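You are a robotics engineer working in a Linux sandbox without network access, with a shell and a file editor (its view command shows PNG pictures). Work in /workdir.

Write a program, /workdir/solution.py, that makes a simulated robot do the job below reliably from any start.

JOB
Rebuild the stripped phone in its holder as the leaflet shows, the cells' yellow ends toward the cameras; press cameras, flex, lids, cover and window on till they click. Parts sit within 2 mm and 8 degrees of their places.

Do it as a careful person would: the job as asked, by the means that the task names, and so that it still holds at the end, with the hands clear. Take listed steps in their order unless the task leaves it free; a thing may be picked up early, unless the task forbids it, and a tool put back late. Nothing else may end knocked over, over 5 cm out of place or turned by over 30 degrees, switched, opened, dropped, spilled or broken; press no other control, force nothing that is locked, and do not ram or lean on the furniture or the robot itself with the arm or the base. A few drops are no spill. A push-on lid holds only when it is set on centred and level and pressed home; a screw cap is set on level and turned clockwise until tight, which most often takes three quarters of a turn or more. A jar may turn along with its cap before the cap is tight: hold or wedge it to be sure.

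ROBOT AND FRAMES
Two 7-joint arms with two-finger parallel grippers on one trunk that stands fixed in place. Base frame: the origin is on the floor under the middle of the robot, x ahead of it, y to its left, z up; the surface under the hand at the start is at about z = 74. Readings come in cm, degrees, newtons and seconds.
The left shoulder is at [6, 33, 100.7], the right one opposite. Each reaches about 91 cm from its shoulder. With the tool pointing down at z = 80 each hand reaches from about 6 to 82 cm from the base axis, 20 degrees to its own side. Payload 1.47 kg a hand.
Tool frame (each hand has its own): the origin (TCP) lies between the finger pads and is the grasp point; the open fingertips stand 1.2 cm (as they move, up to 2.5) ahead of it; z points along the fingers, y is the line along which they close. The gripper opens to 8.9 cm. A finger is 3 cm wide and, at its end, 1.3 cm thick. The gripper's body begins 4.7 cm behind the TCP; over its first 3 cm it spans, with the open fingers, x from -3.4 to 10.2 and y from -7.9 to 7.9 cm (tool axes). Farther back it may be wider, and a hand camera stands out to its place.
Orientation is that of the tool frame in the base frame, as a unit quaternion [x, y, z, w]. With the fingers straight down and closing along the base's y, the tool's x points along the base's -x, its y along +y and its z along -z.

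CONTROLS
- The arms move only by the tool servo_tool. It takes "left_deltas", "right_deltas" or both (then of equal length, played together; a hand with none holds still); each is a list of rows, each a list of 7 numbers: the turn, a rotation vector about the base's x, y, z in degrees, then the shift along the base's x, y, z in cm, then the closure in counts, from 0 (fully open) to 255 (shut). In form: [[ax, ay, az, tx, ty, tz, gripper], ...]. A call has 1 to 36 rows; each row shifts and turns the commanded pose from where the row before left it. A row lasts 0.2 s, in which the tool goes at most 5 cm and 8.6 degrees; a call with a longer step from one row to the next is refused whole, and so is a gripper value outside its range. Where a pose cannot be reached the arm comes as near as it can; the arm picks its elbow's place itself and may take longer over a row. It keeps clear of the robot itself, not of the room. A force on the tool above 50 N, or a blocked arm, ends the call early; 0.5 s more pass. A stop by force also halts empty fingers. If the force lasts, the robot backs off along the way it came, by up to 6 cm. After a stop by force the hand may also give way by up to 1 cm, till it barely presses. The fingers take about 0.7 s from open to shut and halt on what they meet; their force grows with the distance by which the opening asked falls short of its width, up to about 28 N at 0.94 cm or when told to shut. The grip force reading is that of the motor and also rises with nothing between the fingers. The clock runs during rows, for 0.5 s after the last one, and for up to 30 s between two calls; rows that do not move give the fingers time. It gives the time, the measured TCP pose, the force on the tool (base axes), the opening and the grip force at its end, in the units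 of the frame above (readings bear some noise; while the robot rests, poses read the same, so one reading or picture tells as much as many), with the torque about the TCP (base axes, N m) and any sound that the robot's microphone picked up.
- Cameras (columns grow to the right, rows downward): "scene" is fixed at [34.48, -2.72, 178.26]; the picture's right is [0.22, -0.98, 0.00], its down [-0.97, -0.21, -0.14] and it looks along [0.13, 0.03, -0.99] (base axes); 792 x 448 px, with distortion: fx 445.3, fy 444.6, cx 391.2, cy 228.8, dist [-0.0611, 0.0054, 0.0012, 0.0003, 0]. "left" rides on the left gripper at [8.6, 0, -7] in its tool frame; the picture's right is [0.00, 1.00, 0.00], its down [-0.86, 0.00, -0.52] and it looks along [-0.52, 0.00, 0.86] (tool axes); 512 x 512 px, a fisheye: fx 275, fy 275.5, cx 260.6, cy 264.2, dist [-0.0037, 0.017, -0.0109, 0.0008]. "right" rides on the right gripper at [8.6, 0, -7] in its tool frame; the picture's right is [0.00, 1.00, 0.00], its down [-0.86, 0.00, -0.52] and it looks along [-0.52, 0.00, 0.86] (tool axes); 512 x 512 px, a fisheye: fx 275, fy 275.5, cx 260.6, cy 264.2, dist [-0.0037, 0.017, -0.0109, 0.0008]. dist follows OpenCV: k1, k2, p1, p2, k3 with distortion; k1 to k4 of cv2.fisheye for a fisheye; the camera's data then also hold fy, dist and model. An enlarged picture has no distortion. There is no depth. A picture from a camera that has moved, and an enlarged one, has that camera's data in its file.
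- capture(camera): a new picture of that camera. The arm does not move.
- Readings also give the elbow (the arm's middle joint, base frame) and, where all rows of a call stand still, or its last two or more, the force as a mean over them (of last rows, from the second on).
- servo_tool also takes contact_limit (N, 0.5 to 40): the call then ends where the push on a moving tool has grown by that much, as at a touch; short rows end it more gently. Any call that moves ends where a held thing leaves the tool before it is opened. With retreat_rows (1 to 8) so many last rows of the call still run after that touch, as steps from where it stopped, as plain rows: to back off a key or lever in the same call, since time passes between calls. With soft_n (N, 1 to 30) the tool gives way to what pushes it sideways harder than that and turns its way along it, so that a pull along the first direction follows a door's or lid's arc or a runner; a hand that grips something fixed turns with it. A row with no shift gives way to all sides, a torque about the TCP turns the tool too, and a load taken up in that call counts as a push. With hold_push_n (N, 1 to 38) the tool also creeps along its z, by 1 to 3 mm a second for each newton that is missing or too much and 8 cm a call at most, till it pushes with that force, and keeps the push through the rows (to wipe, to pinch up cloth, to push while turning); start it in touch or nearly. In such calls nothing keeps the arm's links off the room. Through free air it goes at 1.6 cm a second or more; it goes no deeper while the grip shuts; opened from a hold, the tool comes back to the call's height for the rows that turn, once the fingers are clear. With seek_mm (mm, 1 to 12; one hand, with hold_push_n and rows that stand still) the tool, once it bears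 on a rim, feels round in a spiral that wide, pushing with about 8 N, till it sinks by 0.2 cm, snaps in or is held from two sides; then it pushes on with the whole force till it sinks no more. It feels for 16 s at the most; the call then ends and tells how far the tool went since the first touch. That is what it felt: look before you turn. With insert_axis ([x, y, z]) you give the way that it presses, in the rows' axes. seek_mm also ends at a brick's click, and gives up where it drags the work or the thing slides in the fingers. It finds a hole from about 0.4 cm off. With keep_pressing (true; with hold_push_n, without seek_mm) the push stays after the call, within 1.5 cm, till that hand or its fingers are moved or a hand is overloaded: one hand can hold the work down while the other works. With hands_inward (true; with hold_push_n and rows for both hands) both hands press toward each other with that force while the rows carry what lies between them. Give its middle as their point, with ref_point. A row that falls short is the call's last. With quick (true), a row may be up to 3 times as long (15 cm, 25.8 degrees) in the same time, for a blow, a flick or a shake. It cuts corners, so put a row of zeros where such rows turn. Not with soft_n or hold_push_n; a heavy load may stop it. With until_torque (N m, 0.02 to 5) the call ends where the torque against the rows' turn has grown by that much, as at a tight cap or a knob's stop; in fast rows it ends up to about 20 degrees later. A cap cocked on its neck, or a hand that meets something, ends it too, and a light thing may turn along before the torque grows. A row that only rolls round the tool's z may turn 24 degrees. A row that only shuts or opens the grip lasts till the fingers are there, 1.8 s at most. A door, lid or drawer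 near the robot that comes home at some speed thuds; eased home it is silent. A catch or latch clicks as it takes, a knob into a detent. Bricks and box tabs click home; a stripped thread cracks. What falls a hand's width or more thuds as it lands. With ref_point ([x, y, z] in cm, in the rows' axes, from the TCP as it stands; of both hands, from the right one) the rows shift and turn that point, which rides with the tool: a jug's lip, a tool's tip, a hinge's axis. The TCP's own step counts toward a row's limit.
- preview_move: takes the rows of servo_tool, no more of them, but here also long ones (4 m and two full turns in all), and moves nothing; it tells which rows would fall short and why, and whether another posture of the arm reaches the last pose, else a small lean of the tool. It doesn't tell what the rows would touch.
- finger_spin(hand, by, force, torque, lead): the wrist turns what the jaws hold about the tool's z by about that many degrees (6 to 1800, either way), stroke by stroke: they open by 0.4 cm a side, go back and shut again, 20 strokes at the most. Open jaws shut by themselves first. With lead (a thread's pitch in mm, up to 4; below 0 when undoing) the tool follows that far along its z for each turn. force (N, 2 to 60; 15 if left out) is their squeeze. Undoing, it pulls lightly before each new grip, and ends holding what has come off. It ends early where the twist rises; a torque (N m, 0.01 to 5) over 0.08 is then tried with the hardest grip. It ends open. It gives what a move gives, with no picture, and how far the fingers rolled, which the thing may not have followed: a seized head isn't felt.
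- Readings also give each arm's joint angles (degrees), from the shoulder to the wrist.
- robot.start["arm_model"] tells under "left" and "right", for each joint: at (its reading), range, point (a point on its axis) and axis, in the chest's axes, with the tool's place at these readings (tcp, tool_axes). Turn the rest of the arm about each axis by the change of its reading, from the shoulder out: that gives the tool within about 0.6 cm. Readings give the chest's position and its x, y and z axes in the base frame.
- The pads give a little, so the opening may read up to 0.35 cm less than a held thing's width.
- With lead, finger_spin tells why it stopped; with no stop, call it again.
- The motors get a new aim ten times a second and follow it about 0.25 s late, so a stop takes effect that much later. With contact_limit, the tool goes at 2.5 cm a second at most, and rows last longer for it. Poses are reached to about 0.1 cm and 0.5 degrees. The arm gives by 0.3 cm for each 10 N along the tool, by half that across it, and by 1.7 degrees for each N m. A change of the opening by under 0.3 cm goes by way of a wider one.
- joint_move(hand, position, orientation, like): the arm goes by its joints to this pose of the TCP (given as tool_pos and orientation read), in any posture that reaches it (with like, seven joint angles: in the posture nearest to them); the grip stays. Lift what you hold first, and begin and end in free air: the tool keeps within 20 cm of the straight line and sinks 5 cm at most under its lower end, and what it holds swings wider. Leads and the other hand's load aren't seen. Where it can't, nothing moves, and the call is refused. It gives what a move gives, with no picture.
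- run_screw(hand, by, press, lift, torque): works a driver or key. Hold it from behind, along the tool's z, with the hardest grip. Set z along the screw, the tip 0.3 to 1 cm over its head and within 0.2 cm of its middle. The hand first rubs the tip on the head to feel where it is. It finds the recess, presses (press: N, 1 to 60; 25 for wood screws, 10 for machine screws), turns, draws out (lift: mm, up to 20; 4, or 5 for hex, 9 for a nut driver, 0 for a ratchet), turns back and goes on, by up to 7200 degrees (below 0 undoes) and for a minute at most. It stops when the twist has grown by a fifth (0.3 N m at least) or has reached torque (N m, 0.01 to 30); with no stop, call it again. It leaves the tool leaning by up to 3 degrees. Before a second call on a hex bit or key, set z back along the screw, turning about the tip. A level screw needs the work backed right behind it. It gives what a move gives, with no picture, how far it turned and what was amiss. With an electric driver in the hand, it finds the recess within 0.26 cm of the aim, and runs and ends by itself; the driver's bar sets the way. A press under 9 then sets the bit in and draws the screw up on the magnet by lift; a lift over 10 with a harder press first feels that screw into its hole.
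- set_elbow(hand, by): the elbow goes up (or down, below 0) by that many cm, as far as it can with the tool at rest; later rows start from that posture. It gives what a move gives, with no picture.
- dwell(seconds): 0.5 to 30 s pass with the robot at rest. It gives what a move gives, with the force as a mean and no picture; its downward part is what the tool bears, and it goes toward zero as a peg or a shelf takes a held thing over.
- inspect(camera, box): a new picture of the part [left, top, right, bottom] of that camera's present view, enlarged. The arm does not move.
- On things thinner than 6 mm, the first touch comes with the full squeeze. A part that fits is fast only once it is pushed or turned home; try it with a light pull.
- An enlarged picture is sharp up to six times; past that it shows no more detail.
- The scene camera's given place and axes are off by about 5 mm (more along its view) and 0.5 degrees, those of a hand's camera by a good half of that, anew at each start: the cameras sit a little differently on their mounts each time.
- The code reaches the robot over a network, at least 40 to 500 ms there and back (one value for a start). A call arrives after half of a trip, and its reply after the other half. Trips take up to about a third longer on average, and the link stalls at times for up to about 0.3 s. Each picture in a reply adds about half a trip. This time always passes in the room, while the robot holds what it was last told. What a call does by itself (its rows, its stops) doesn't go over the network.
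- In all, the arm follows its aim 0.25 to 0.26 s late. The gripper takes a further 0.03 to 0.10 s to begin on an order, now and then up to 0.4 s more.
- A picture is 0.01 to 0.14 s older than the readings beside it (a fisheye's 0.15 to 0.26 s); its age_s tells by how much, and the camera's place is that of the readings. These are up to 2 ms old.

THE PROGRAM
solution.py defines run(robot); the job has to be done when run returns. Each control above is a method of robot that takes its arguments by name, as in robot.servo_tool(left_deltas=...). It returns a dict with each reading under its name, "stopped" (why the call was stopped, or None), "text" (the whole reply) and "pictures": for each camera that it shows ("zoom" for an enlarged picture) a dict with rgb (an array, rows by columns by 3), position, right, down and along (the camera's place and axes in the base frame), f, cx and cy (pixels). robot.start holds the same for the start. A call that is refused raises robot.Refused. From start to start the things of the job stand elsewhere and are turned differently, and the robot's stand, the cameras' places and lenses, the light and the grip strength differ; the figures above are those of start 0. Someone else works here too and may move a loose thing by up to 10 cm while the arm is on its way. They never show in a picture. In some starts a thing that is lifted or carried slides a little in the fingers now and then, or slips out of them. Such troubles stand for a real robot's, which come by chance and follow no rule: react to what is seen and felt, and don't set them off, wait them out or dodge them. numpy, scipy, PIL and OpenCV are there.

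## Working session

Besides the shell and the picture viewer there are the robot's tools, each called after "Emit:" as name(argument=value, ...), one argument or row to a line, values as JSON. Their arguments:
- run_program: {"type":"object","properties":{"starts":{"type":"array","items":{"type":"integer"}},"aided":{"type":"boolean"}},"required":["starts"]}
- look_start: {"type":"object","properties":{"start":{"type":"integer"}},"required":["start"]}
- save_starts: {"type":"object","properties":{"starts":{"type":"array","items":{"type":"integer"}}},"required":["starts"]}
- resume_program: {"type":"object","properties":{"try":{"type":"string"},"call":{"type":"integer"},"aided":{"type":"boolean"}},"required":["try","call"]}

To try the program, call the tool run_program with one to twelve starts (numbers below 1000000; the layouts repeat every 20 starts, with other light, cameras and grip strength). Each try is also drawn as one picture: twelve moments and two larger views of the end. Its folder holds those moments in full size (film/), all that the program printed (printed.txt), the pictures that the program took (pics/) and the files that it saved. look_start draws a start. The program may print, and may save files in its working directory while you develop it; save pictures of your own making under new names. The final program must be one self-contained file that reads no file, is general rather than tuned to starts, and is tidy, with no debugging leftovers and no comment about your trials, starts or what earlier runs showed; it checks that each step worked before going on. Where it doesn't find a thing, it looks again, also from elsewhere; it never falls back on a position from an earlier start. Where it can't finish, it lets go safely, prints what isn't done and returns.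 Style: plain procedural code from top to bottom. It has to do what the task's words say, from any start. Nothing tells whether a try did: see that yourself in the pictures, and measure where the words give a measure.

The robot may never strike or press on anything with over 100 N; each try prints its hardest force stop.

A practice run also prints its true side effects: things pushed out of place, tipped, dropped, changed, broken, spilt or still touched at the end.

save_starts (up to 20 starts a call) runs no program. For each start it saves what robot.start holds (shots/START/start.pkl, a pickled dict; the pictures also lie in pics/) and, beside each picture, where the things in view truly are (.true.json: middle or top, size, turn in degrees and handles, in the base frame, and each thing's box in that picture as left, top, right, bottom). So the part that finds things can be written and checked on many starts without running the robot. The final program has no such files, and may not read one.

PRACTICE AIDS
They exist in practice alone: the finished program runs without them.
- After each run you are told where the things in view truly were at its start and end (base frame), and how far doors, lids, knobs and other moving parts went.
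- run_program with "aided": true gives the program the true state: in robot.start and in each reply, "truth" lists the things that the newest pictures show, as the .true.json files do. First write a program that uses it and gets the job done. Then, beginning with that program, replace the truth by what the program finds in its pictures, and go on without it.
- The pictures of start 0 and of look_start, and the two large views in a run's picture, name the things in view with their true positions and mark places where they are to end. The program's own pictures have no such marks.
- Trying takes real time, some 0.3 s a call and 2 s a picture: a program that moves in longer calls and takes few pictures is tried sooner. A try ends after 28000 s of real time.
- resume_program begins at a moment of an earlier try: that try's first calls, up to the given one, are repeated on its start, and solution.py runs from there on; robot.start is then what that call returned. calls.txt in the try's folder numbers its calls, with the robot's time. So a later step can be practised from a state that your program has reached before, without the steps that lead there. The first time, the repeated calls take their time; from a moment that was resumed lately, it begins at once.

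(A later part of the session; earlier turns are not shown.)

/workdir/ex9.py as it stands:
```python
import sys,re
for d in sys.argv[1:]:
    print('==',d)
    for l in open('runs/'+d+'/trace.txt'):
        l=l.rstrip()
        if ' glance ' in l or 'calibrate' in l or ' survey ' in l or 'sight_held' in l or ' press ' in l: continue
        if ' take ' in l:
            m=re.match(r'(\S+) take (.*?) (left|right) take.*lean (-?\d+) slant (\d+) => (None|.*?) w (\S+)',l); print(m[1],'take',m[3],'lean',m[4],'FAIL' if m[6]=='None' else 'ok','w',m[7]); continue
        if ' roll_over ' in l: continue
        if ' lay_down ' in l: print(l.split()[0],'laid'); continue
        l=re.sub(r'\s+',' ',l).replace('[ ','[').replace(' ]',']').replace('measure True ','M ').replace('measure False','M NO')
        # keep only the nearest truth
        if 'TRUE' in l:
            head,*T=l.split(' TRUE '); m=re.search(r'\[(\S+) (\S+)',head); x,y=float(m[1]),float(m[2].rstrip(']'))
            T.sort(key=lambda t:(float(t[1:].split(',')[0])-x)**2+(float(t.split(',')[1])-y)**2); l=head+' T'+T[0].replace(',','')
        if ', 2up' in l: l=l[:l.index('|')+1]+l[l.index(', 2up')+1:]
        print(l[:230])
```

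```bash
cd /workdir && cat src/g_look.py
```

```text
# ---------------------------------------------------------------------------------------------
# Looking about
# ---------------------------------------------------------------------------------------------
# The job is a dict: robot, hands, the busy hand, the holder's pose, the seats that are filled, the
# parts that were lost, the grips that failed, and the loose things seen so far, each a dict of
# name, pose and score.

OVERVIEW_BOX, SURVEY_BOX, FINGERS_BOX = (130, 40, 390, 300), (150, 4, 370, 224), (112, 140, 412, 440)


def finger_edges():
    """The outline of the open fingers as the hand's camera sees it, in the hand's frame."""
    lines = [((1.4, 4.417, 1.9), (1.4, 4.417, -0.8), (1, -1, 0), 14), ((1, 4.445, -1.058), (-1, 4.445, -1.058), (0, -1, -1), 12),
             ((-1.5, 4.85, -1.036), (-1.5, 5.15, -1.036), (-1, 0, -1), 6), ((-1.5, 5.2, 0.2), (-1.5, 5.2, -0.9), (-1, 1, 0), 10)]
    rows = []
    for side in (1, -1):
        for *vectors, count in lines:
            start, end, out = np.array(vectors, float) * (1, side, 1)
            rows += [[point, unit(end - start), unit(out), unit(CAMERA[:3, 3]), NONE, unit(np.ones(3))]
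                     for point in np.linspace(start, end, count)]
    return np.array(rows)


def table_level(job):
    return job["holder"][2, 3] - FLOOR_HEIGHT


def seat_pose(job, seat):
    return job["holder"] @ pose_at(SEATS[seat][1])


def part_of(thing):
    return PART_OF.get(thing["name"], thing["name"])


def middle_of(thing):
    return apply(thing["pose"], UP * MODELS[thing["name"]]["height"] / 2)


def phone_solids(job, grow=0.0):
    return [solid for seat in job["filled"] for solid in solids_of(SHAPES[SEATS[seat][0]], seat_pose(job, seat), grow)]


def balance(hand, views):
    """Set the camera's gain so that the table, which fills most of the views, has its usual colour."""
    gain = (TABLE_COLOUR / np.median([np.median(view["rgb"][::4, ::4], (0, 1)) for view in views], 0)).astype(np.float32)
    hand["gain"] = hand["gain"] * gain
    for view in views:
        view["rgb"] *= gain


def holder_in(view, z, low, high):
    """The holder's pose in the view and the share of its edges that show there."""
    model = MODELS["holder"]
    rough = [match for plan in busy_plans(view, z, low, high) for match in rough_poses(plan, "holder", count=2)]
    fits = [fit([view], model["edges"], model["blocks"], pose @ pose_at(NONE, yaw), (1, 1, 1, 0.5, 0.5, 10), (0.5, 0.3, 0.2, 0.1))
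            for _, pose in sorted(rough, key=lambda match: -match[0])[:3] for yaw in (0, 180)]
    return max(fits, key=lambda found: found[1], default=(None, 0.0))


def find_holder(job, hand):
    """Look down from high up, from one place after another, till the holder shows."""
    for x, y in ((44, 7), (56, 7), (44, 22), (56, 20), (44, -8)):
        swing(job, hand, pose_at((x, y * hand["side"], 104), 180))
        job["busy"] = hand
        view = picture_of(job, hand, OVERVIEW_BOX)
        balance(hand, [view])
        pose, share = holder_in(view, 74 + FLOOR_HEIGHT, np.array([15, -50]), np.array([85, 50]))
        if share > 0.7:
            return pose_at(pose[:3, 3], yaw_of(pose))
    raise RuntimeError("the holder was not found")


def calibrate(job, hand):
    """Measure how the camera sits on the hand: its tilt from the level phone, its place from the
    fingers. Gives the holder's pose as this hand sees it."""
    model, fingers = MODELS["holder"], finger_edges()
    walls = np.concatenate([FLOOR_EDGES, *WALLS.values()])
    mounts, seen = [], []
    for yaw in (45, 135, -135, -45, 90, 180, 0, -90):
        pose = pose_at(job["holder"][:3, 3] + UP * 7.4, hand["side"] * yaw) @ pose_at((5, 0, 0))
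        if len(mounts) == 2 or not within_reach(job, hand, pose) or travel(job, hand, pose):
            continue
        move(job, hand, width=OPENING)
        view = picture_of(job, hand, OVERVIEW_BOX)
        holder, _ = holder_in(view, job["holder"][2, 3], job["holder"][:2, 3] - 12, job["holder"][:2, 3] + 12)
        if holder is None:
            continue
        holder, share = fit([view], walls, model["blocks"], holder, (1, 1, 1, 1, 1, 3), (0.08, 0.05, 0.04, 0.03))
        level = turn(np.degrees(np.cross(holder[:3, 2], UP)))
        camera = inverse(view["hand"]) @ pose_at(view["pose"][:3, 3], axes=level @ view["pose"][:3, :3])
        own = dict(picture_of(job, hand, FINGERS_BOX), pose=camera, fingers=[])
        off, fingers_share = fit([own], fingers, [], np.eye(4), (0.5, 0.5, 0.5, 0.08, 0.08, 0.4), (1.0, 0.6, 0.3, 0.15, 0.08, 0.04, 0.03))
        if min(share, fingers_share) > 0.7:
            mounts.append(inverse(off) @ camera)
            seen.append((view["hand"], inverse(view["pose"]) @ holder))
    if not mounts:
        raise RuntimeError(f"the {hand['name']} camera could not be calibrated")
    hand["mount"] = mean_pose(mounts)
    return [pose @ hand["mount"] @ holder for pose, holder in seen]


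def mean_pose(poses):
    axes = Rotation.from_matrix([pose[:3, :3] for pose in poses]).mean().as_matrix()
    return pose_at(np.mean([pose[:3, 3] for pose in poses], 0), axes=axes)


def overhead(job, point):
    """A hand and its pose, as a list, from which its camera looks straight down on the point."""
    middle = job["holder"][:3, 3]
    poses = [pose_at(np.r_[point[:2], middle[2] + 17.4], yaw) @ pose_at((8.6, 0, 0)) for yaw in (0, 90, 180, 270)]
    poses.sort(key=lambda pose: np.linalg.norm(pose[:2, 3] - middle[:2] + (3, 0)))
    hands = sorted(job["hands"], key=lambda hand: -hand["side"] * point[1])
    return [(hand, pose) for hand in hands for pose in poses if within_reach(job, hand, pose)][:1]


def survey_poses(job):
    """A hand and a pose for each view of a grid that covers the table round the holder."""
    places = [(x, y, 0) for row, y in enumerate((-34, -18, -2, 14, 28)) for x in (16, 2, -12)[::1 - 2 * (row % 2)]]
    return [choice for place in places for choice in overhead(job, job["holder"][:3, 3] + place)]


def wanted(job):
    """The names of the parts that are not in the phone yet, as often as they occur."""
    return [name for seat, (name, _) in SEATS.items() if seat not in job["filled"]]


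def missing(job):
    return job["lost"] & {*wanted(job)}


def stands_on_table(job, view, thing):
    """Toward the leaflet, a part has table round it and a drawing has not."""
    middle, radius = middle_of(thing), MODELS[thing["name"]]["radius"]
    if middle[0] < job["holder"][0, 3] + 19:
        return True
    ring = middle + (radius + 0.8) * turn(np.arange(0, 360, 15)[:, None] * UP)[:, 0]
    colours = colour_index(sample(view["rgb"], project(view, ring)[0][None]))
    return LIKENESS[list(COLOURS).index("table"), colours].mean() > 90


def ways_of(job, part):
    """The shapes in which to look for a part: once it is lost, it may lie on any face."""
    return [part, *FALLEN[part]] if part in job["lost"] else [part]


def sightings(view, plans, name, level, tilts, doubt):
    """The few things in the plans that look most like the shape with its foot at about the level."""
    model = MODELS[name]
    rough = [match for plan in plans for match in rough_poses(plan, name, tilts, count=3 if len(plans) == 1 else 2)]
    for merit, pose in sorted(rough, key=lambda match: -match[0])[:3]:
        sight = view["pose"][:3, 3] - pose[:3, 3]
        pose = shifted(pose, sight * (level - pose[2, 3]) / sight[2])
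        pose, share = track([view], name, pose, doubt, FINE[:3] * max(1, model["size"] / 2.5))
        yield dict(name=name, pose=pose, score=share * np.sqrt(merit * colour_match(view, model, pose)))


def things_on_table(job, view):
    """Whatever looks like one of the wanted parts on the table, in a view from overhead. Any
    patch of about its size may be a lost part."""
    middle, table = job["holder"][:3, 3], table_level(job)
    plans = list(busy_plans(view, table + 0.5, middle[:2] - (22, 46), middle[:2] + (29, 42)))
    names = {name for part in (*wanted(job), "rest") for name in ways_of(job, part)}
    things = [thing for name in names for thing in sightings(view, plans, name, table, (0,), (1, 1, 0.3, 2, 2, 20))]
    things += [dict(name=part, pose=on_table(job, pose_at(plan["middle"])), score=0.4) for part in missing(job) for plan in plans
               if 0 < max(plan["seen"].shape) * plan["pitch"] - 1.4 * MODELS[part]["radius"] < MODELS[part]["radius"] + 3
               and plan["middle"][0] < middle[0] + 20 and -38 < plan["middle"][1] - middle[1] < 34]
    return [thing for thing in things if stands_on_table(job, view, thing)]


def things_on_phone(job, view):
    """Whatever looks like a lost part on the phone or its holder, in a view from overhead."""
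    level = job["holder"][:3, 3] + UP * 0.2
    if not in_picture(view, project(view, level)[0], -100):
        return []
    plans = [plan_round(view, level + UP * 0.6, np.array([10.0, 7.0]))]
    return [thing for part in missing(job) for name in ways_of(job, part)
            for thing in sightings(view, plans, name, level[2], (0, 18), (1, 1, 0.7, 8, 8, 20))]


def is_fitted(job, thing):
    """Whether the sighting is of a part that already sits in the phone."""
    return any(SEATS[seat][0] == part_of(thing) and np.linalg.norm((seat_pose(job, seat) - thing["pose"])[:2, 3]) < 1.2
               and abs(wrap(yaw_of(thing["pose"]) - yaw_of(job["holder"]), 180)) < 10 for seat in job["filled"])


def discount(job, thing):
    """By how much to doubt a sighting where the holder, or for a lost part another thing, is."""
    x, y, _ = np.abs(apply(inverse(job["holder"]), middle_of(thing)))
    if (x < 8.2 and y < 3.8) or (x < 0.8 and y < 7.2) or thing["pose"][2, 3] > table_level(job) + 1.5:
        return 0.5
    known = [other for other in believed(job) if other["score"] > 0.45 and part_of(other) not in missing(job)]
    return 0.35 if part_of(thing) in job["lost"] and any(covers(other, middle_of(thing), 0.3) for other in known) else 1.0


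def remember(job, views):
    """Add what the views show to what is known, best first, each thing once."""
    things = [thing for view in views for thing in things_on_table(job, view) + things_on_phone(job, view)]
    things = [dict(thing, score=thing["score"] * discount(job, thing)) for thing in things if not is_fitted(job, thing)]
    things, job["loose"] = job["loose"] + [thing for thing in things if thing["score"] > 0.15], []
    for thing in sorted(things, key=lambda thing: -thing["score"]):
        if not any(part_of(other) == part_of(thing) and covers(other, middle_of(thing), 0.3) for other in job["loose"]):
            job["loose"].append(thing)


def covers(thing, point, margin=0.0):
    """Whether the thing lies over or under the point."""
    flat = pose_at(middle_of(thing), yaw_of(thing["pose"]))
    return depth_in(SHAPES[thing["name"]][0], apply(inverse(flat), point)) > -margin


def believed(job):
    """The sightings that best account for the parts: no more of a kind than there are, and none
    that is only a poorer reading of another."""
    left, chosen = wanted(job) + ["rest"], []
    for second_round in (False, True):
        for thing in job["loose"]:
            shared = any(covers(other, middle_of(thing)) for other in chosen)
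            if part_of(thing) in left and not any(other is thing for other in chosen) and (second_round or not shared):
                left.remove(part_of(thing))
                chosen.append(thing)
    return chosen


def others(job, thing):
    return [other for other in job["loose"] if other is not thing]


def forget(job, thing):
    job["loose"] = others(job, thing)


def survey(job):
    """Look over the whole table, first with the busy hand and then with the other."""
    poses = survey_poses(job)
    for hand in sorted(job["hands"], key=lambda hand: hand is not job["busy"]):
        own = [pose for chosen, pose in poses if chosen is hand][::-hand["side"]]
        views = [picture_of(job, hand, SURVEY_BOX) for pose in own[::-1] if not travel(job, hand, pose)]
        if views:
            balance(hand, views)
        remember(job, views)


def glance(job, hand, pose):
    if not travel(job, hand, pose):
        remember(job, [picture_of(job, hand, SURVEY_BOX)])


def look_for(job, part, point):
    """Look down on the place where the part was lost or left to fall."""
    job["lost"].add(part)
    job["missed"] = point
    for hand, pose in overhead(job, point):
        glance(job, hand, pose)


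def track(views, name, pose, doubt, reaches=FINE):
    """Fit a part's edges from a near guess."""
    return fit(views, MODELS[name]["edges"], SHAPES[name], pose, doubt, reaches)


def recognise(job, views, name, pose, doubt, reaches):
    """Fit a shape from a near guess. Its score asks for its edges and its colours, and that it is
    not sunk in the table or the phone."""
    model = MODELS[name]
    pose, _ = track(views, name, pose, doubt, reaches)
    pose, share = fit_among(views, model["edges"], SHAPES[name], pose, doubt, (), grid((-0.15, 0, 0.15), (-0.15, 0, 0.15)))
    colours = min(1.0, 2.5 * np.mean([colour_match(view, model, pose) for view in views]))
    points = apply(pose, model["spots"][model["spots"][:, 2] > model["height"] - 0.01]) - UP * 0.08
    sunk = hidden(points, points + UP, solids_of(SHAPES["holder"] + FIXTURES, job["holder"]) + phone_solids(job)).mean()
    possible = pose[2, 3] > table_level(job) - 0.45 and tilt_of(pose) < (42 if PART_OF[name] in job["lost"] else 60)
    return pose, share * colours * (1 - sunk) * possible


def lying_flat(job, view, name, middle):
    """The best fit of the shape as lying flat on the table near the point."""
    model = MODELS[name]
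    plan = plan_round(view, np.r_[middle[:2], table_level(job) + model["height"]], model["radius"] + 1.5)
    fits = [recognise(job, [view], name, pose, (1, 1, 0.12, 0.4, 0.4, 20), FINE[:3] * max(1, model["size"] / 2.5))
            for _, pose in rough_poses(plan, name, count=2)]
    return max(fits, key=lambda found: found[1], default=(pose_at(middle), 0.0))


def lying_anyhow(job, views, name, middle, guess):
    """The best fit of the shape at any height and tilt, from views of different sides."""
    model = MODELS[name]
    reaches, doubt = FINE[:3] * max(1, model["size"] / 2.5), (1, 1, 1, 15, 15, 20)
    tilts = (0, 18, 35, 50) if model["radius"] < 2.5 else (0, 12)
    fits = [recognise(job, views, name, guess, doubt, (0.3, *reaches))]
    for view in views:
        plan = plan_round(view, middle + UP * 0.4, model["radius"] + 1.5)
        for _, pose in rough_poses(plan, name, tilts, count=2):
            pose, _ = track([view], name, pose, doubt, reaches)
            sight = unit(view["pose"][:3, 3] - pose[:3, 3])
            starts = [shifted(pose, sight * along) for along in np.arange(-2.1, 2.2, 0.3)]
            pose = max(starts, key=lambda start: track(views, name, start, np.full(6, 0.01), (0.15,))[1])
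            fits.append(recognise(job, views, name, pose, doubt, (0.25, *reaches)))
    return max(fits, key=lambda found: found[1])


def evidence(views, name, pose, score):
    """By how many edges and colours a fit is borne out more than not: a marked face beats a plain one."""
    model = MODELS[name]
    edges = sum(len(visible_edges(view, model["edges"], pose, SHAPES[name], ())) for view in views)
    return (score - 0.5) * edges * np.sqrt(len({*model["colours"]}))


def highest_corner(name, pose):
    """How high the highest corner of a shape's foot is."""
    return pose[2, 3] + np.abs(pose[2, :2]) @ SHAPES[name][0][2:4] / 2


def is_flat(job, pose):
    return abs(pose[2, 3] - table_level(job)) < 0.25 and tilt_of(pose) < 2.5


def on_table(job, pose):
    return pose_at(np.r_[pose[:2, 3], table_level(job)], yaw_of(pose))


def viewpoints(job, hand, point):
    """Poses at the travel height from which the hand's camera sees the point past open fingers."""
    level = np.r_[point[:2], travel_height(job)]
    poses = [pose_at(level, yaw_of(hand["aim"]) + yaw) @ pose_at((ahead, 0, 0))
             for ahead in (0, 8, -5) for yaw in (0, 90, -90, 45, -45, 135, -135, 180)]
    return [pose for pose in poses if within_reach(job, hand, pose)]


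def second_view(job, hand, first, point, radius):
    """A view of the point from another side than the first, as a list; empty if there is none."""
    for pose in viewpoints(job, hand, point):
        if np.linalg.norm(apply(pose, CAMERA[:3, 3]) - first["pose"][:3, 3]) > 7 and not travel(job, hand, pose):
            return [look_at(job, hand, point, radius)]
    return []


def measure(job, hand, thing):
    """Measure the thing from where the hand is, and from a second side unless it plainly lies
    flat on the table. Gives whether it is there; if not, it is forgotten."""
    if hand["asked"] < OPENING:
        move(job, hand, width=OPENING)
    part, middle = part_of(thing), middle_of(thing)
    radius = 1.15 * MODELS[part]["radius"] + 1.5
    views = [look_at(job, hand, middle, radius)]
    fits = {name: lying_flat(job, views[0], name, middle) for name in ways_of(job, part)}
    if len(fits) > 1 or fits[part][1] < 0.78 or not is_flat(job, fits[part][0]) or crowded(job, thing):
        views += second_view(job, hand, views[0], middle, radius)
        fits = {name: lying_anyhow(job, views, name, middle, guess) for name, (guess, _) in fits.items()}
    names = [name for name, (_, score) in fits.items() if score > (0.45 if name == part else 0.65)]
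    if not names:
        forget(job, thing)
        return False
    name = max(names, key=lambda name: evidence(views, name, *fits[name]))
    pose, score = fits[name]
    thing.update(name=name, pose=pose, score=1 + score)
    thing["flat"] = is_flat(job, pose) or (highest_corner(name, pose) < table_level(job) + 0.45 and not crowded(job, thing))
    if thing["flat"]:
        thing["pose"] = on_table(job, pose)
    remember(job, [])
    return True


def footprint(thing, margin):
    """Points round the thing's outline as seen from above, at a margin from it."""
    _, _, length, width, radius = SHAPES[thing["name"]][0][:5]
    points = [point for point, _ in outline(length + 2 * margin, width + 2 * margin, radius + margin, 0.3)]
    return apply(pose_at(middle_of(thing), yaw_of(thing["pose"])), points)


def obstacles(job, but=None):
    solids = solids_of(SHAPES["holder"] + FIXTURES, job["holder"]) + phone_solids(job)
    for thing in believed(job):
        if thing is not but:
            solids += solids_of(SHAPES[thing["name"]], thing["pose"], 0.05)
    return solids


def crowded(job, thing):
    """Whether the thing is so near another that one may lie on the other."""
    points = np.r_[footprint(thing, 0.3), [middle_of(thing)]]
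    return top_under(points, obstacles(job, thing), 0.0) > 0


def sight_phone(job, view, solids):
    """The phone's pose in a close view, from its holder, its empty pockets and its parts."""
    edges = [HOLDER_EDGES] + [walls for seat, walls in WALLS.items() if seat not in job["filled"]]
    for seat in job["filled"]:
        placed = moved_edges(MODELS[SEATS[seat][0]]["edges"], pose_at(SEATS[seat][1]))
        edges.append(placed[placed[:, 0, 2] > 0.4])
    edges, solids = np.concatenate(edges), phone_solids(job, -0.02) + solids
    doubt, fits = (0.1, 0.1, 0.07, 0.08, 0.08, 0.08), []
    for far in (0.13, 0.28):
        shifts = grid((-far, 0, far), (-far, 0, far)) @ view["pose"][:3, :3].T
        fits.append(fit_among([view], edges, SHAPES["holder"], job["holder"], doubt, solids, shifts))
        if fits[-1][1] > 0.65:
            break
    return max(fits, key=lambda found: found[1])
```

Emit:
run_program(
  starts=[19,11,16,18,6,1,7,9,10],
  aided=true,
)

```text
start 19: the program ran to its end; ended at 234 s after 127 calls; force stops 0; side effects: none; picture: runs/025_start19/film.png
truly, at the start (base frame, cm): battery cell middle [24.2, 0.8, 74.3], turned -164.0 degrees; battery cell middle [37.8, 10.4, 74.3], turned -74.0 degrees; earpiece middle [45.8, 16.6, 74.3], turned 43.0 degrees; main board middle [28.8, 16.2, 74.3], turned 164.0 degrees; usb board middle [41.0, -17.1, 74.3], turned -108.0 degrees; loudspeaker middle [48.1, 7.2, 74.3], turned 22.0 degrees; vibration motor middle [47.4, -11.6, 74.3], turned 62.0 degrees; front camera middle [28.2, 8.8, 74.3], turned -159.0 degrees; wide camera middle [29.8, -16.7, 74.4], turned -103.0 degrees; zoom camera middle [62.5, -2.8, 74.4], turned 134.0 degrees; flex bridge middle [43.3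, -24.0, 74.3], turned -30.0 degrees; copper shield lid middle [38.6, -9.5, 75.4], turned 159.0 degrees; speaker lid middle [24.4, 4.5, 74.5], turned -110.0 degrees; teal back cover middle [40.5, -37.8, 74.5], turned 80.0 degrees; camera window middle [36.1, 1.2, 74.9], turned -46.0 degrees; thumb nut middle [53.0, 32.7, 74.8], turned 90.0 degrees
truly, at the end (base frame, cm): battery cell middle [24.2, 0.8, 74.3], turned -164.0 degrees; battery cell middle [37.8, 10.4, 74.3], turned -74.0 degrees; earpiece middle [45.8, 16.6, 74.3], turned 43.0 degrees; main board middle [28.8, 16.2, 74.3], turned 164.0 degrees; usb board middle [41.0, -17.1, 74.3], turned -108.0 degrees; loudspeaker middle [48.1, 7.2, 74.3], turned 22.0 degrees; vibration motor middle [47.4, -11.6, 74.3], turned 62.0 degrees; front camera middle [28.2, 8.8, 74.3], turned -159.0 degrees; wide camera middle [29.8, -16.7, 74.4], turned -103.0 degrees; zoom camera middle [62.5, -2.8, 74.4], turned 134.0 degrees; flex bridge middle [43.3, -24.0, 74.3], turned -30.0 degrees; copper shield lid middle [35.3, -16.2, 74.2], turned -10.0 degrees; speaker lid middle [24.4, 4.5, 74.5], turned -110.0 degrees; teal back cover middle [40.5, -37.8, 74.5], turned 80.0 degrees; camera window middle [37.9, 16.8, 74.2], turned 81.0 degrees; laminating mould middle [33.0, 57.5, 76.6], turned -90.0 degrees
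cpu 38 calls 127 t 234

start 11: the program ran to its end; ended at 180 s after 89 calls; force stops 0; side effects: none; picture: runs/025_start11/film.png
truly, at the start (base frame, cm): battery cell middle [24.1, -11.7, 74.3], turned 170.0 degrees; battery cell middle [48.4, 6.6, 74.3], turned 92.0 degrees; earpiece middle [62.2, -1.6, 74.3], turned 135.0 degrees; main board middle [33.8, 4.1, 74.3], turned -10.0 degrees; usb board middle [40.7, 7.6, 74.3], turned -102.0 degrees; loudspeaker middle [45.1, -17.7, 74.3], turned -37.0 degrees; vibration motor middle [60.2, 5.1, 74.3], turned -116.0 degrees; front camera middle [49.5, 20.7, 74.3], turned 158.0 degrees; wide camera middle [26.0, -3.3, 74.4], turned -79.0 degrees; zoom camera middle [36.5, 16.3, 74.4], turned -98.0 degrees; flex bridge middle [33.5, -19.2, 74.3], turned -173.0 degrees; copper shield lid middle [45.2, -10.6, 74.9], turned -83.0 degrees; speaker lid middle [50.5, -19.3, 74.2], turned 158.0 degrees; teal back cover middle [32.2, -32.3, 74.5], turned -17.0 degrees; camera window middle [41.3, 21.8, 74.2], turned -137.0 degrees; thumb nut middle [53.0, 32.7, 74.8], turned 90.0 degrees
truly, at the end (base frame, cm): battery cell middle [24.1, -11.7, 74.3], turned 170.0 degrees; battery cell middle [48.4, 6.6, 74.3], turned 92.0 degrees; earpiece middle [62.2, -1.6, 74.3], turned 135.0 degrees; main board middle [33.8, 4.1, 74.3], turned -10.0 degrees; usb board middle [40.7, 7.6, 74.3], turned -102.0 degrees; loudspeaker middle [45.1, -17.7, 74.3], turned -37.0 degrees; vibration motor middle [60.2, 5.1, 74.3], turned -116.0 degrees; front camera middle [49.5, 20.7, 74.3], turned 158.0 degrees; wide camera middle [26.0, -3.3, 74.4], turned -79.0 degrees; zoom camera middle [36.5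, 16.3, 74.4], turned -98.0 degrees; flex bridge middle [33.5, -19.2, 74.3], turned -173.0 degrees; copper shield lid middle [39.4, -16.7, 74.2], turned -81.0 degrees; speaker lid middle [50.5, -19.3, 74.2], turned 158.0 degrees; teal back cover middle [32.2, -32.3, 74.5], turned -17.0 degrees; camera window middle [41.3, 21.8, 74.2], turned -137.0 degrees; laminating mould middle [33.0, 57.5, 76.6], turned -90.0 degrees
cpu 29 calls 89 t 180

start 16: the program ran to its end; ended at 172 s after 83 calls; force stops 0; side effects: none; picture: runs/025_start16/film.png
truly, at the start (base frame, cm): battery cell middle [35.8, -14.4, 74.3], turned -95.0 degrees; battery cell middle [25.3, 9.9, 74.3], turned -10.0 degrees; earpiece middle [22.8, 4.5, 74.3], turned 143.0 degrees; main board middle [39.9, 15.8, 74.3], turned -114.0 degrees; usb board middle [41.1, 10.4, 74.3], turned 34.0 degrees; loudspeaker middle [50.7, -15.4, 74.3], turned -88.0 degrees; vibration motor middle [59.3, 11.1, 74.3], turned -116.0 degrees; front camera middle [31.4, 20.0, 74.3], turned 21.0 degrees; wide camera middle [39.7, 26.3, 74.4], turned 23.0 degrees; zoom camera middle [46.0, 22.2, 74.4], turned -141.0 degrees; flex bridge middle [43.7, -19.7, 74.3], turned 175.0 degrees; copper shield lid middle [26.6, 4.0, 74.2], turned -177.0 degrees; speaker lid middle [31.7, 4.2, 75.4], turned 35.0 degrees; teal back cover middle [34.4, -24.0, 74.5], turned 50.0 degrees; camera window middle [49.9, 15.6, 74.2], turned -127.0 degrees; thumb nut middle [53.0, 37.7, 74.8], turned 90.0 degrees
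truly, at the end (base frame, cm): battery cell middle [35.8, -14.4, 74.3], turned -95.0 degrees; battery cell middle [25.3, 9.9, 74.3], turned -10.0 degrees; earpiece middle [22.8, 4.5, 74.3], turned 143.0 degrees; main board middle [39.9, 15.8, 74.3], turned -114.0 degrees; usb board middle [41.1, 10.4, 74.3], turned 34.0 degrees; loudspeaker middle [50.7, -15.4, 74.3], turned -88.0 degrees; vibration motor middle [59.3, 11.1, 74.3], turned -116.0 degrees; front camera middle [31.4, 20.0, 74.3], turned 21.0 degrees; wide camera middle [39.7, 26.3, 74.4], turned 23.0 degrees; zoom camera middle [46.0, 22.2, 74.4], turned -141.0 degrees; flex bridge middle [43.7, -19.7, 74.3], turned 175.0 degrees; copper shield lid middle [26.6, 4.0, 74.2], turned -177.0 degrees; speaker lid middle [31.5, 10.0, 74.2], turned 10.0 degrees; teal back cover middle [34.4, -24.0, 74.5], turned 50.0 degrees; camera window middle [49.9, 15.6, 74.2], turned -127.0 degrees; laminating mould middle [33.0, 62.5, 76.6], turned -90.0 degrees
cpu 27 calls 83 t 171

start 18: the program ran to its end; ended at 166 s after 86 calls; force stops 0; side effects: none; picture: runs/025_start18/film.png
truly, at the start (base frame, cm): battery cell middle [61.4, 4.7, 74.3], turned 36.0 degrees; battery cell middle [24.0, -7.0, 74.3], turned 167.0 degrees; earpiece middle [28.2, 7.9, 74.3], turned -8.0 degrees; main board middle [54.0, 12.7, 74.3], turned -97.0 degrees; usb board middle [43.9, -15.7, 74.3], turned -18.0 degrees; loudspeaker middle [44.2, -28.4, 74.3], turned 81.0 degrees; vibration motor middle [25.7, -14.6, 74.3], turned -165.0 degrees; front camera middle [40.1, 20.4, 74.3], turned -127.0 degrees; wide camera middle [50.9, -18.0, 74.4], turned -167.0 degrees; zoom camera middle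 [32.4, 2.9, 74.4], turned 28.0 degrees; flex bridge middle [61.1, -17.7, 74.3], turned 55.0 degrees; copper shield lid middle [40.0, 6.2, 74.2], turned -15.0 degrees; speaker lid middle [30.7, -13.2, 74.2], turned -141.0 degrees; teal back cover middle [29.7, -26.0, 74.5], turned 62.0 degrees; camera window middle [47.6, -9.2, 74.9], turned -118.0 degrees; thumb nut middle [53.0, 32.7, 74.8], turned 90.0 degrees
truly, at the end (base frame, cm): battery cell middle [61.4, 4.7, 74.3], turned 36.0 degrees; battery cell middle [24.0, -7.0, 74.3], turned 167.0 degrees; earpiece middle [28.2, 7.9, 74.3], turned -8.0 degrees; main board middle [54.0, 12.7, 74.3], turned -97.0 degrees; usb board middle [43.9, -15.7, 74.3], turned -18.0 degrees; loudspeaker middle [44.2, -28.4, 74.3], turned 81.0 degrees; vibration motor middle [25.7, -14.6, 74.3], turned -165.0 degrees; front camera middle [40.1, 20.4, 74.3], turned -127.0 degrees; wide camera middle [50.9, -18.0, 74.4], turned -167.0 degrees; zoom camera middle [32.4, 2.9, 74.4], turned 28.0 degrees; flex bridge middle [61.1, -17.7, 74.3], turned 55.0 degrees; copper shield lid middle [40.0, 6.2, 74.2], turned -15.0 degrees; speaker lid middle [30.7, -13.2, 74.2], turned -141.0 degrees; teal back cover middle [29.7, -26.0, 74.5], turned 62.0 degrees; camera window middle [45.7, -20.9, 74.2], turned -70.0 degrees; laminating mould middle [33.0, 57.5, 76.6], turned -90.0 degrees
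cpu 30 calls 86 t 166

start 6: the program ran to its end; ended at 178 s after 88 calls; force stops 0; side effects: none; picture: runs/025_start6/film.png
truly, at the start (base frame, cm): battery cell middle [41.3, 19.5, 74.3], turned 40.0 degrees; battery cell middle [52.9, 5.0, 74.3], turned 4.0 degrees; earpiece middle [47.9, 7.9, 74.3], turned -76.0 degrees; main board middle [48.8, 13.5, 74.3], turned 176.0 degrees; usb board middle [41.9, -22.5, 74.3], turned 170.0 degrees; loudspeaker middle [51.9, -24.1, 74.3], turned -114.0 degrees; vibration motor middle [64.5, -14.8, 74.3], turned -37.0 degrees; front camera middle [46.5, 3.1, 74.3], turned -178.0 degrees; wide camera middle [36.9, -0.1, 74.4], turned -124.0 degrees; zoom camera middle [51.2, 17.0, 74.4], turned 177.0 degrees; flex bridge middle [58.9, -26.9, 74.3], turned 114.0 degrees; copper shield lid middle [50.7, 25.7, 74.2], turned -58.0 degrees; speaker lid middle [52.1, -7.6, 74.8], turned 178.0 degrees; teal back cover middle [38.6, -35.3, 74.5], turned -39.0 degrees; camera window middle [62.7, 7.4, 74.2], turned -59.0 degrees; end guide middle [38.0, 32.6, 75.1], turned -94.0 degrees
truly, at the end (base frame, cm): battery cell middle [41.3, 19.5, 74.3], turned 40.0 degrees; battery cell middle [52.9, 5.0, 74.3], turned 4.0 degrees; earpiece middle [47.9, 7.9, 74.3], turned -76.0 degrees; main board middle [48.8, 13.5, 74.3], turned 176.0 degrees; usb board middle [41.9, -22.5, 74.3], turned 170.0 degrees; loudspeaker middle [51.9, -24.1, 74.3], turned -114.0 degrees; vibration motor middle [64.5, -14.8, 74.3], turned -37.0 degrees; front camera middle [46.5, 3.1, 74.3], turned -178.0 degrees; wide camera middle [36.9, -0.1, 74.4], turned -124.0 degrees; zoom camera middle [51.2, 17.0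, 74.4], turned 177.0 degrees; flex bridge middle [58.9, -26.9, 74.3], turned 114.0 degrees; copper shield lid middle [50.7, 25.7, 74.2], turned -58.0 degrees; speaker lid middle [50.7, -19.3, 74.2], turned -81.0 degrees; teal back cover middle [38.6, -35.3, 74.5], turned -39.0 degrees; camera window middle [62.7, 7.4, 74.2], turned -59.0 degrees; laminating mould middle [38.0, 52.5, 76.6], turned -90.0 degrees
cpu 33 calls 88 t 177

start 1: the program ran to its end; ended at 197 s after 112 calls; force stops 0; side effects: none; picture: runs/025_start1/film.png
truly, at the start (base frame, cm): battery cell middle [45.7, 0.6, 74.3], turned -35.0 degrees; battery cell middle [49.7, 8.9, 74.3], turned -89.0 degrees; earpiece middle [38.4, 15.0, 74.3], turned 98.0 degrees; main board middle [61.0, -7.9, 74.3], turned -18.0 degrees; usb board middle [35.9, -34.4, 74.3], turned -162.0 degrees; loudspeaker middle [53.3, -29.3, 74.3], turned -102.0 degrees; vibration motor middle [43.8, 12.9, 74.3], turned 42.0 degrees; front camera middle [24.4, -14.3, 74.3], turned 79.0 degrees; wide camera middle [22.6, 4.8, 74.4], turned -138.0 degrees; zoom camera middle [56.5, 0.5, 74.4], turned 8.0 degrees; flex bridge middle [30.3, -0.5, 74.3], turned -64.0 degrees; copper shield lid middle [45.9, -18.3, 74.2], turned -41.0 degrees; speaker lid middle [41.9, -22.8, 74.2], turned 89.0 degrees; teal back cover middle [41.7, -43.7, 74.5], turned -108.0 degrees; camera window middle [49.6, -42.5, 74.8], turned -50.0 degrees; thumb nut middle [53.0, 27.7, 74.8], turned 90.0 degrees
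truly, at the end (base frame, cm): battery cell middle [45.7, 0.6, 74.3], turned -35.0 degrees; battery cell middle [49.7, 8.9, 74.3], turned -89.0 degrees; earpiece middle [38.4, 15.0, 74.3], turned 98.0 degrees; main board middle [61.0, -7.9, 74.3], turned -18.0 degrees; usb board middle [35.9, -34.4, 74.3], turned -162.0 degrees; loudspeaker middle [53.3, -29.3, 74.3], turned -102.0 degrees; vibration motor middle [43.8, 12.9, 74.3], turned 42.0 degrees; front camera middle [24.4, -14.3, 74.3], turned 79.0 degrees; wide camera middle [22.6, 4.8, 74.4], turned -138.0 degrees; zoom camera middle [56.5, 0.5, 74.4], turned 8.0 degrees; flex bridge middle [30.3, -0.5, 74.3], turned -64.0 degrees; copper shield lid middle [45.9, -18.3, 74.2], turned -41.0 degrees; speaker lid middle [41.9, -22.8, 74.2], turned 89.0 degrees; teal back cover middle [41.6, -43.7, 74.5], turned -108.0 degrees; camera window middle [49.2, -36.3, 74.2], turned -51.0 degrees; laminating mould middle [33.0, 52.5, 76.6], turned -90.0 degrees
cpu 31 calls 112 t 197

start 7: the program ran to its end; ended at 197 s after 98 calls; force stops 0; side effects: none; picture: runs/025_start7/film.png
truly, at the start (base frame, cm): battery cell middle [31.5, -31.3, 74.3], turned -97.0 degrees; battery cell middle [47.8, 10.5, 74.3], turned 113.0 degrees; earpiece middle [28.3, 6.6, 74.3], turned 168.0 degrees; main board middle [32.0, 20.9, 74.3], turned 14.0 degrees; usb board middle [46.1, -20.1, 74.3], turned -136.0 degrees; loudspeaker middle [37.2, -25.2, 74.3], turned -57.0 degrees; vibration motor middle [27.5, -38.7, 74.3], turned 33.0 degrees; front camera middle [31.5, 13.5, 74.3], turned 98.0 degrees; wide camera middle [59.1, 3.0, 74.4], turned 103.0 degrees; zoom camera middle [51.7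, 4.4, 74.4], turned -133.0 degrees; flex bridge middle [58.5, -23.4, 74.3], turned -155.0 degrees; copper shield lid middle [51.0, -21.3, 74.2], turned 18.0 degrees; speaker lid middle [59.5, 14.7, 74.2], turned 139.0 degrees; teal back cover middle [44.8, -37.4, 74.5], turned -134.0 degrees; camera window middle [31.7, -6.2, 75.4], turned 134.0 degrees; thumb nut middle [53.0, 27.7, 74.8], turned 90.0 degrees
truly, at the end (base frame, cm): battery cell middle [31.5, -31.3, 74.3], turned -97.0 degrees; battery cell middle [47.8, 10.5, 74.3], turned 113.0 degrees; earpiece middle [28.3, 6.6, 74.3], turned 168.0 degrees; main board middle [32.0, 20.9, 74.3], turned 14.0 degrees; usb board middle [46.1, -20.1, 74.3], turned -136.0 degrees; loudspeaker middle [37.2, -25.2, 74.3], turned -57.0 degrees; vibration motor middle [27.5, -38.7, 74.3], turned 33.0 degrees; front camera middle [31.5, 13.5, 74.3], turned 98.0 degrees; wide camera middle [59.1, 3.0, 74.4], turned 103.0 degrees; zoom camera middle [51.7, 4.4, 74.4], turned -133.0 degrees; flex bridge middle [58.5, -23.4, 74.3], turned -155.0 degrees; copper shield lid middle [51.0, -21.3, 74.2], turned 18.0 degrees; speaker lid middle [59.5, 14.7, 74.2], turned 139.0 degrees; teal back cover middle [44.8, -37.4, 74.5], turned -134.0 degrees; camera window middle [29.2, -1.5, 74.2], turned -60.0 degrees; laminating mould middle [33.0, 52.5, 76.6], turned -90.0 degrees
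cpu 28 calls 98 t 197

start 9: the program ran to its end; ended at 220 s after 125 calls; force stops 0; side effects: none; picture: runs/025_start9/film.png
truly, at the start (base frame, cm): battery cell middle [59.1, 10.1, 74.3], turned 53.0 degrees; battery cell middle [37.6, -17.7, 74.3], turned 8.0 degrees; earpiece middle [35.6, -24.2, 74.3], turned 115.0 degrees; main board middle [53.5, 2.0, 74.3], turned 8.0 degrees; usb board middle [40.5, -24.0, 74.3], turned 67.0 degrees; loudspeaker middle [42.2, -2.2, 74.3], turned 141.0 degrees; vibration motor middle [35.1, -7.5, 74.3], turned -153.0 degrees; front camera middle [67.4, -3.8, 74.3], turned 143.0 degrees; wide camera middle [45.0, 10.1, 74.4], turned -11.0 degrees; zoom camera middle [42.0, 4.8, 74.4], turned 128.0 degrees; flex bridge middle [42.2, -31.4, 74.3], turned -87.0 degrees; copper shield lid middle [42.0, -41.4, 74.7], turned 118.0 degrees; speaker lid middle [56.8, -11.8, 75.1], turned 103.0 degrees; teal back cover middle [49.1, -40.3, 74.5], turned -107.0 degrees; camera window middle [54.3, -26.2, 74.2], turned -164.0 degrees; end guide middle [43.0, 27.6, 75.1], turned -94.0 degrees
truly, at the end (base frame, cm): battery cell middle [59.1, 10.1, 74.3], turned 53.0 degrees; battery cell middle [37.6, -17.7, 74.3], turned 8.0 degrees; earpiece middle [35.6, -24.2, 74.3], turned 115.0 degrees; main board middle [53.5, 2.0, 74.3], turned 8.0 degrees; usb board middle [40.5, -24.0, 74.3], turned 67.0 degrees; loudspeaker middle [42.2, -2.2, 74.3], turned 141.0 degrees; vibration motor middle [35.1, -7.5, 74.3], turned -153.0 degrees; front camera middle [67.4, -3.8, 74.3], turned 143.0 degrees; wide camera middle [45.0, 10.1, 74.4], turned -11.0 degrees; zoom camera middle [42.0, 4.8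, 74.4], turned 128.0 degrees; flex bridge middle [42.2, -31.4, 74.3], turned -87.0 degrees; copper shield lid middle [37.3, -43.0, 74.2], turned -70.0 degrees; speaker lid middle [56.0, -4.5, 74.2], turned -16.0 degrees; teal back cover middle [49.2, -40.3, 74.5], turned -107.0 degrees; camera window middle [54.3, -26.2, 74.2], turned -164.0 degrees; laminating mould middle [43.0, 47.5, 76.6], turned -90.0 degrees
cpu 33 calls 125 t 220

start 10: the program ran to its end; ended at 192 s after 104 calls; force stops 0; side effects: none; picture: runs/025_start10/film.png
truly, at the start (base frame, cm): battery cell middle [35.1, -21.8, 74.3], turned -180.0 degrees; battery cell middle [37.7, 11.1, 74.3], turned 112.0 degrees; earpiece middle [37.4, 20.8, 74.3], turned 18.0 degrees; main board middle [55.4, 19.5, 74.3], turned -39.0 degrees; usb board middle [32.4, -15.3, 74.3], turned 135.0 degrees; loudspeaker middle [31.4, 3.7, 74.3], turned -88.0 degrees; vibration motor middle [46.5, 17.4, 74.3], turned -50.0 degrees; front camera middle [32.5, -5.1, 74.3], turned 46.0 degrees; wide camera middle [42.0, 1.6, 74.4], turned -99.0 degrees; zoom camera middle [43.1, 7.3, 74.4], turned -9.0 degrees; flex bridge middle [49.9, -17.0, 74.9], turned -174.0 degrees; copper shield lid middle [29.8, -20.3, 74.2], turned -106.0 degrees; speaker lid middle [50.1, -18.6, 74.2], turned -12.0 degrees; teal back cover middle [47.8, -30.0, 74.5], turned -132.0 degrees; camera window middle [57.9, -37.4, 74.2], turned 164.0 degrees; end guide middle [44.2, 32.5, 75.1], turned -88.0 degrees
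truly, at the end (base frame, cm): battery cell middle [35.1, -21.8, 74.3], turned -180.0 degrees; battery cell middle [37.7, 11.1, 74.3], turned 112.0 degrees; earpiece middle [37.4, 20.8, 74.3], turned 18.0 degrees; main board middle [55.4, 19.5, 74.3], turned -39.0 degrees; usb board middle [32.4, -15.3, 74.3], turned 135.0 degrees; loudspeaker middle [31.4, 3.7, 74.3], turned -88.0 degrees; vibration motor middle [46.5, 17.4, 74.3], turned -50.0 degrees; front camera middle [32.5, -5.1, 74.3], turned 46.0 degrees; wide camera middle [42.0, 1.6, 74.4], turned -99.0 degrees; zoom camera middle [43.1, 7.3, 74.4], turned -9.0 degrees; flex bridge middle [40.5, -32.0, 74.3], turned 50.0 degrees; copper shield lid middle [29.8, -20.3, 74.2], turned -106.0 degrees; speaker lid middle [50.1, -18.6, 74.2], turned -12.0 degrees; teal back cover middle [47.8, -30.0, 74.5], turned -132.0 degrees; camera window middle [57.9, -37.4, 74.2], turned 164.0 degrees; laminating mould middle [38.0, 52.5, 76.6], turned -90.0 degrees
cpu 34 calls 104 t 192
```

```bash
cd /workdir && python3 ex9.py 025_start19 025_start1 025_start9 2>&1 | cut -c1-220 | head -90; grep -h NOPLAN runs/025_*/trace.txt runs/025_*/printed.txt
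```

```text
== 025_start19
#64 M cover [40.5 -37.72 74.02] y169.8 t0.0 flat | up 0.89 z0.0 t0 T[40.5 -37.8 74.5] top 75.00 y170 t0
#68 M window [36.12 1.12 74.78] y41.0 t27.5 raised | 2up 0.88 z0.8 t28 T[36.1 1.2 74.9] top 75.90 y44 t27
#72 M copper lid [38.59 -9.4 75.34] y69.1 t1.0 raised | 2up 0.87 z1.3 t1 T[38.6 -9.5 75.4] top 75.60 y249 t0
#80 take right lean 0 ok w 2.25
#88 laid
#99 slide_clear window 0.49 [36.1 2.5]
#107 M window [36.17 1.8 74.28] y33.4 t14.9 raised | 2up 0.88 z0.3 t15 T[36.1 1.8 74.4] top 74.90 y33 t15
#115 take right lean 0 ok w 3.80
#122 laid
KNOWN cover 1.89 [40.5 -37.7]; window 0.95 [37.9 16.8]; copper lid 0.95 [35.4 -16.3]; flex 0.84 [43.5 -23.9]; earpiece 0.82 [45.8 16.6]; cell 0.76 [37.7 10.4]; loudspeaker 0.69 [48.2 7.2]; wide camera 0.69 [29.9 -16.8]; 
NOPLAN flex 0.84 [43.5 -23.9]
NOPLAN usb board 0.69 [41.1 -16.9]
NOPLAN cell 0.61 [23.9 0.6]
NOPLAN speaker lid 0.53 [24.2 4.9]
cpu 38 calls 127 t 234
== 025_start1
#82 M cover [41.64 -43.68 73.97] y-18.2 t0.0 flat | 2up 0.76 z0.0 t1 T[41.7 -43.7 74.5] top 75.00 y-18 t0
#87 M window [49.46 -42.66 74.74] y42.8 t23.9 raised | 2up 0.56 z0.7 t24 T[49.6 -42.5 74.8] top 75.80 y40 t24
#91 M front camera [24.43 -14.39 73.97] y79.1 t0.0 flat | up 0.97 z0.1 t0 T[24.4 -14.3 74.3] top 74.50 y169 t0
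#99 take right lean 0 ok w 2.05
#106 laid
KNOWN front camera 1.97 [24.4 -14.4]; cover 1.76 [41.6 -43.7]; window 0.95 [49.1 -36.2]; copper lid 0.84 [46.2 -18.1]; earpiece 0.80 [38.3 15.]; flex 0.78 [30.3 -0.6]; cell 0.75 [49.5 8.9]; cell 0.73 [45.8 0.6]; zoom cam
NOPLAN cell 0.75 [49.5 8.9]
cpu 31 calls 112 t 197
== 025_start9
#66 M copper lid [42.08 -41.36 74.39] y28.8 t35.4 raised | 2up 0.80 z0.4 t35 T[42.0 -41.4 74.7] top 75.40 y208 t37
#71 M cover [49.15 -40.22 73.98] y-16.9 t0.0 flat | 2up 0.84 z0.0 t1 T[49.1 -40.3 74.5] top 75.00 y-17 t0
#73 M main board [53.48 2.03 73.98] y98.0 t0.0 flat | up 0.96 z0.1 t0 T[53.5 2.0 74.3] top 74.50 y98 t0
#76 M front camera [67.46 -3.83 73.98] y52.7 t0.0 flat | up 0.96 z0.0 t0 T[67.4 -3.8 74.3] top 74.50 y233 t0
#80 M cell [59.2 10.08 73.98] y143.4 t0.0 flat | up 0.88 z-0.1 t0 T[59.1 10.1 74.3] top 74.50 y143 t0
#84 M speaker lid [57.08 -11.48 74.82] y19.7 t50.7 raised | 2up 0.71 z0.8 t51 T[56.8 -11.8 75.1] top 76.30 y193 t50
#92 take right lean 0 ok w 1.74
#99 laid
#110 take right lean 0 ok w 2.22
#119 laid
KNOWN main board 1.96 [53.5 2.]; front camera 1.96 [67.5 -3.8]; cell 1.88 [59.2 10.1]; cover 1.84 [49.1 -40.2]; copper lid 0.95 [37.3 -43.1]; speaker lid 0.95 [55.9 -5.5]; earpiece 0.80 [35.7 -24.4]; flex 0.80 [42.3 -31.
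NOPLAN earpiece 0.80 [35.7 -24.4]
cpu 33 calls 125 t 220
NOPLAN cell 0.75 [49.5  8.9]
NOPLAN earpiece 0.78 [37.4 21. ]
NOPLAN window 0.69 [ 57.9 -37.3]
NOPLAN usb board 0.69 [ 32.3 -15.3]
NOPLAN cell 0.62 [ 34.9 -21.6]
NOPLAN front camera 0.55 [32.5 -5. ]
NOPLAN earpiece 0.90 [62.2 -1.8]
NOPLAN window 0.80 [41.5 21.7]
NOPLAN usb board 0.74 [40.5  7.6]
NOPLAN cell 0.73 [48.3  6.5]
NOPLAN front camera 0.56 [49.5 20.5]
NOPLAN earpiece 0.83 [22.8  4.7]
NOPLAN cell 0.80 [25.1  9.8]
NOPLAN flex 0.84 [ 43.5 -23.9]
NOPLAN usb board 0.69 [ 41.1 -16.9]
NOPLAN cell 0.61 [23.9  0.6]
NOPLAN speaker lid 0.53 [24.2  4.9]
NOPLAN earpiece 0.87 [47.8  7.9]
NOPLAN flex 0.78 [ 58.9 -27. ]
NOPLAN usb board 0.63 [ 42.  -22.6]
NOPLAN usb board 0.79 [ 46. -20.]
NOPLAN earpiece 0.80 [ 35.7 -24.4]
```

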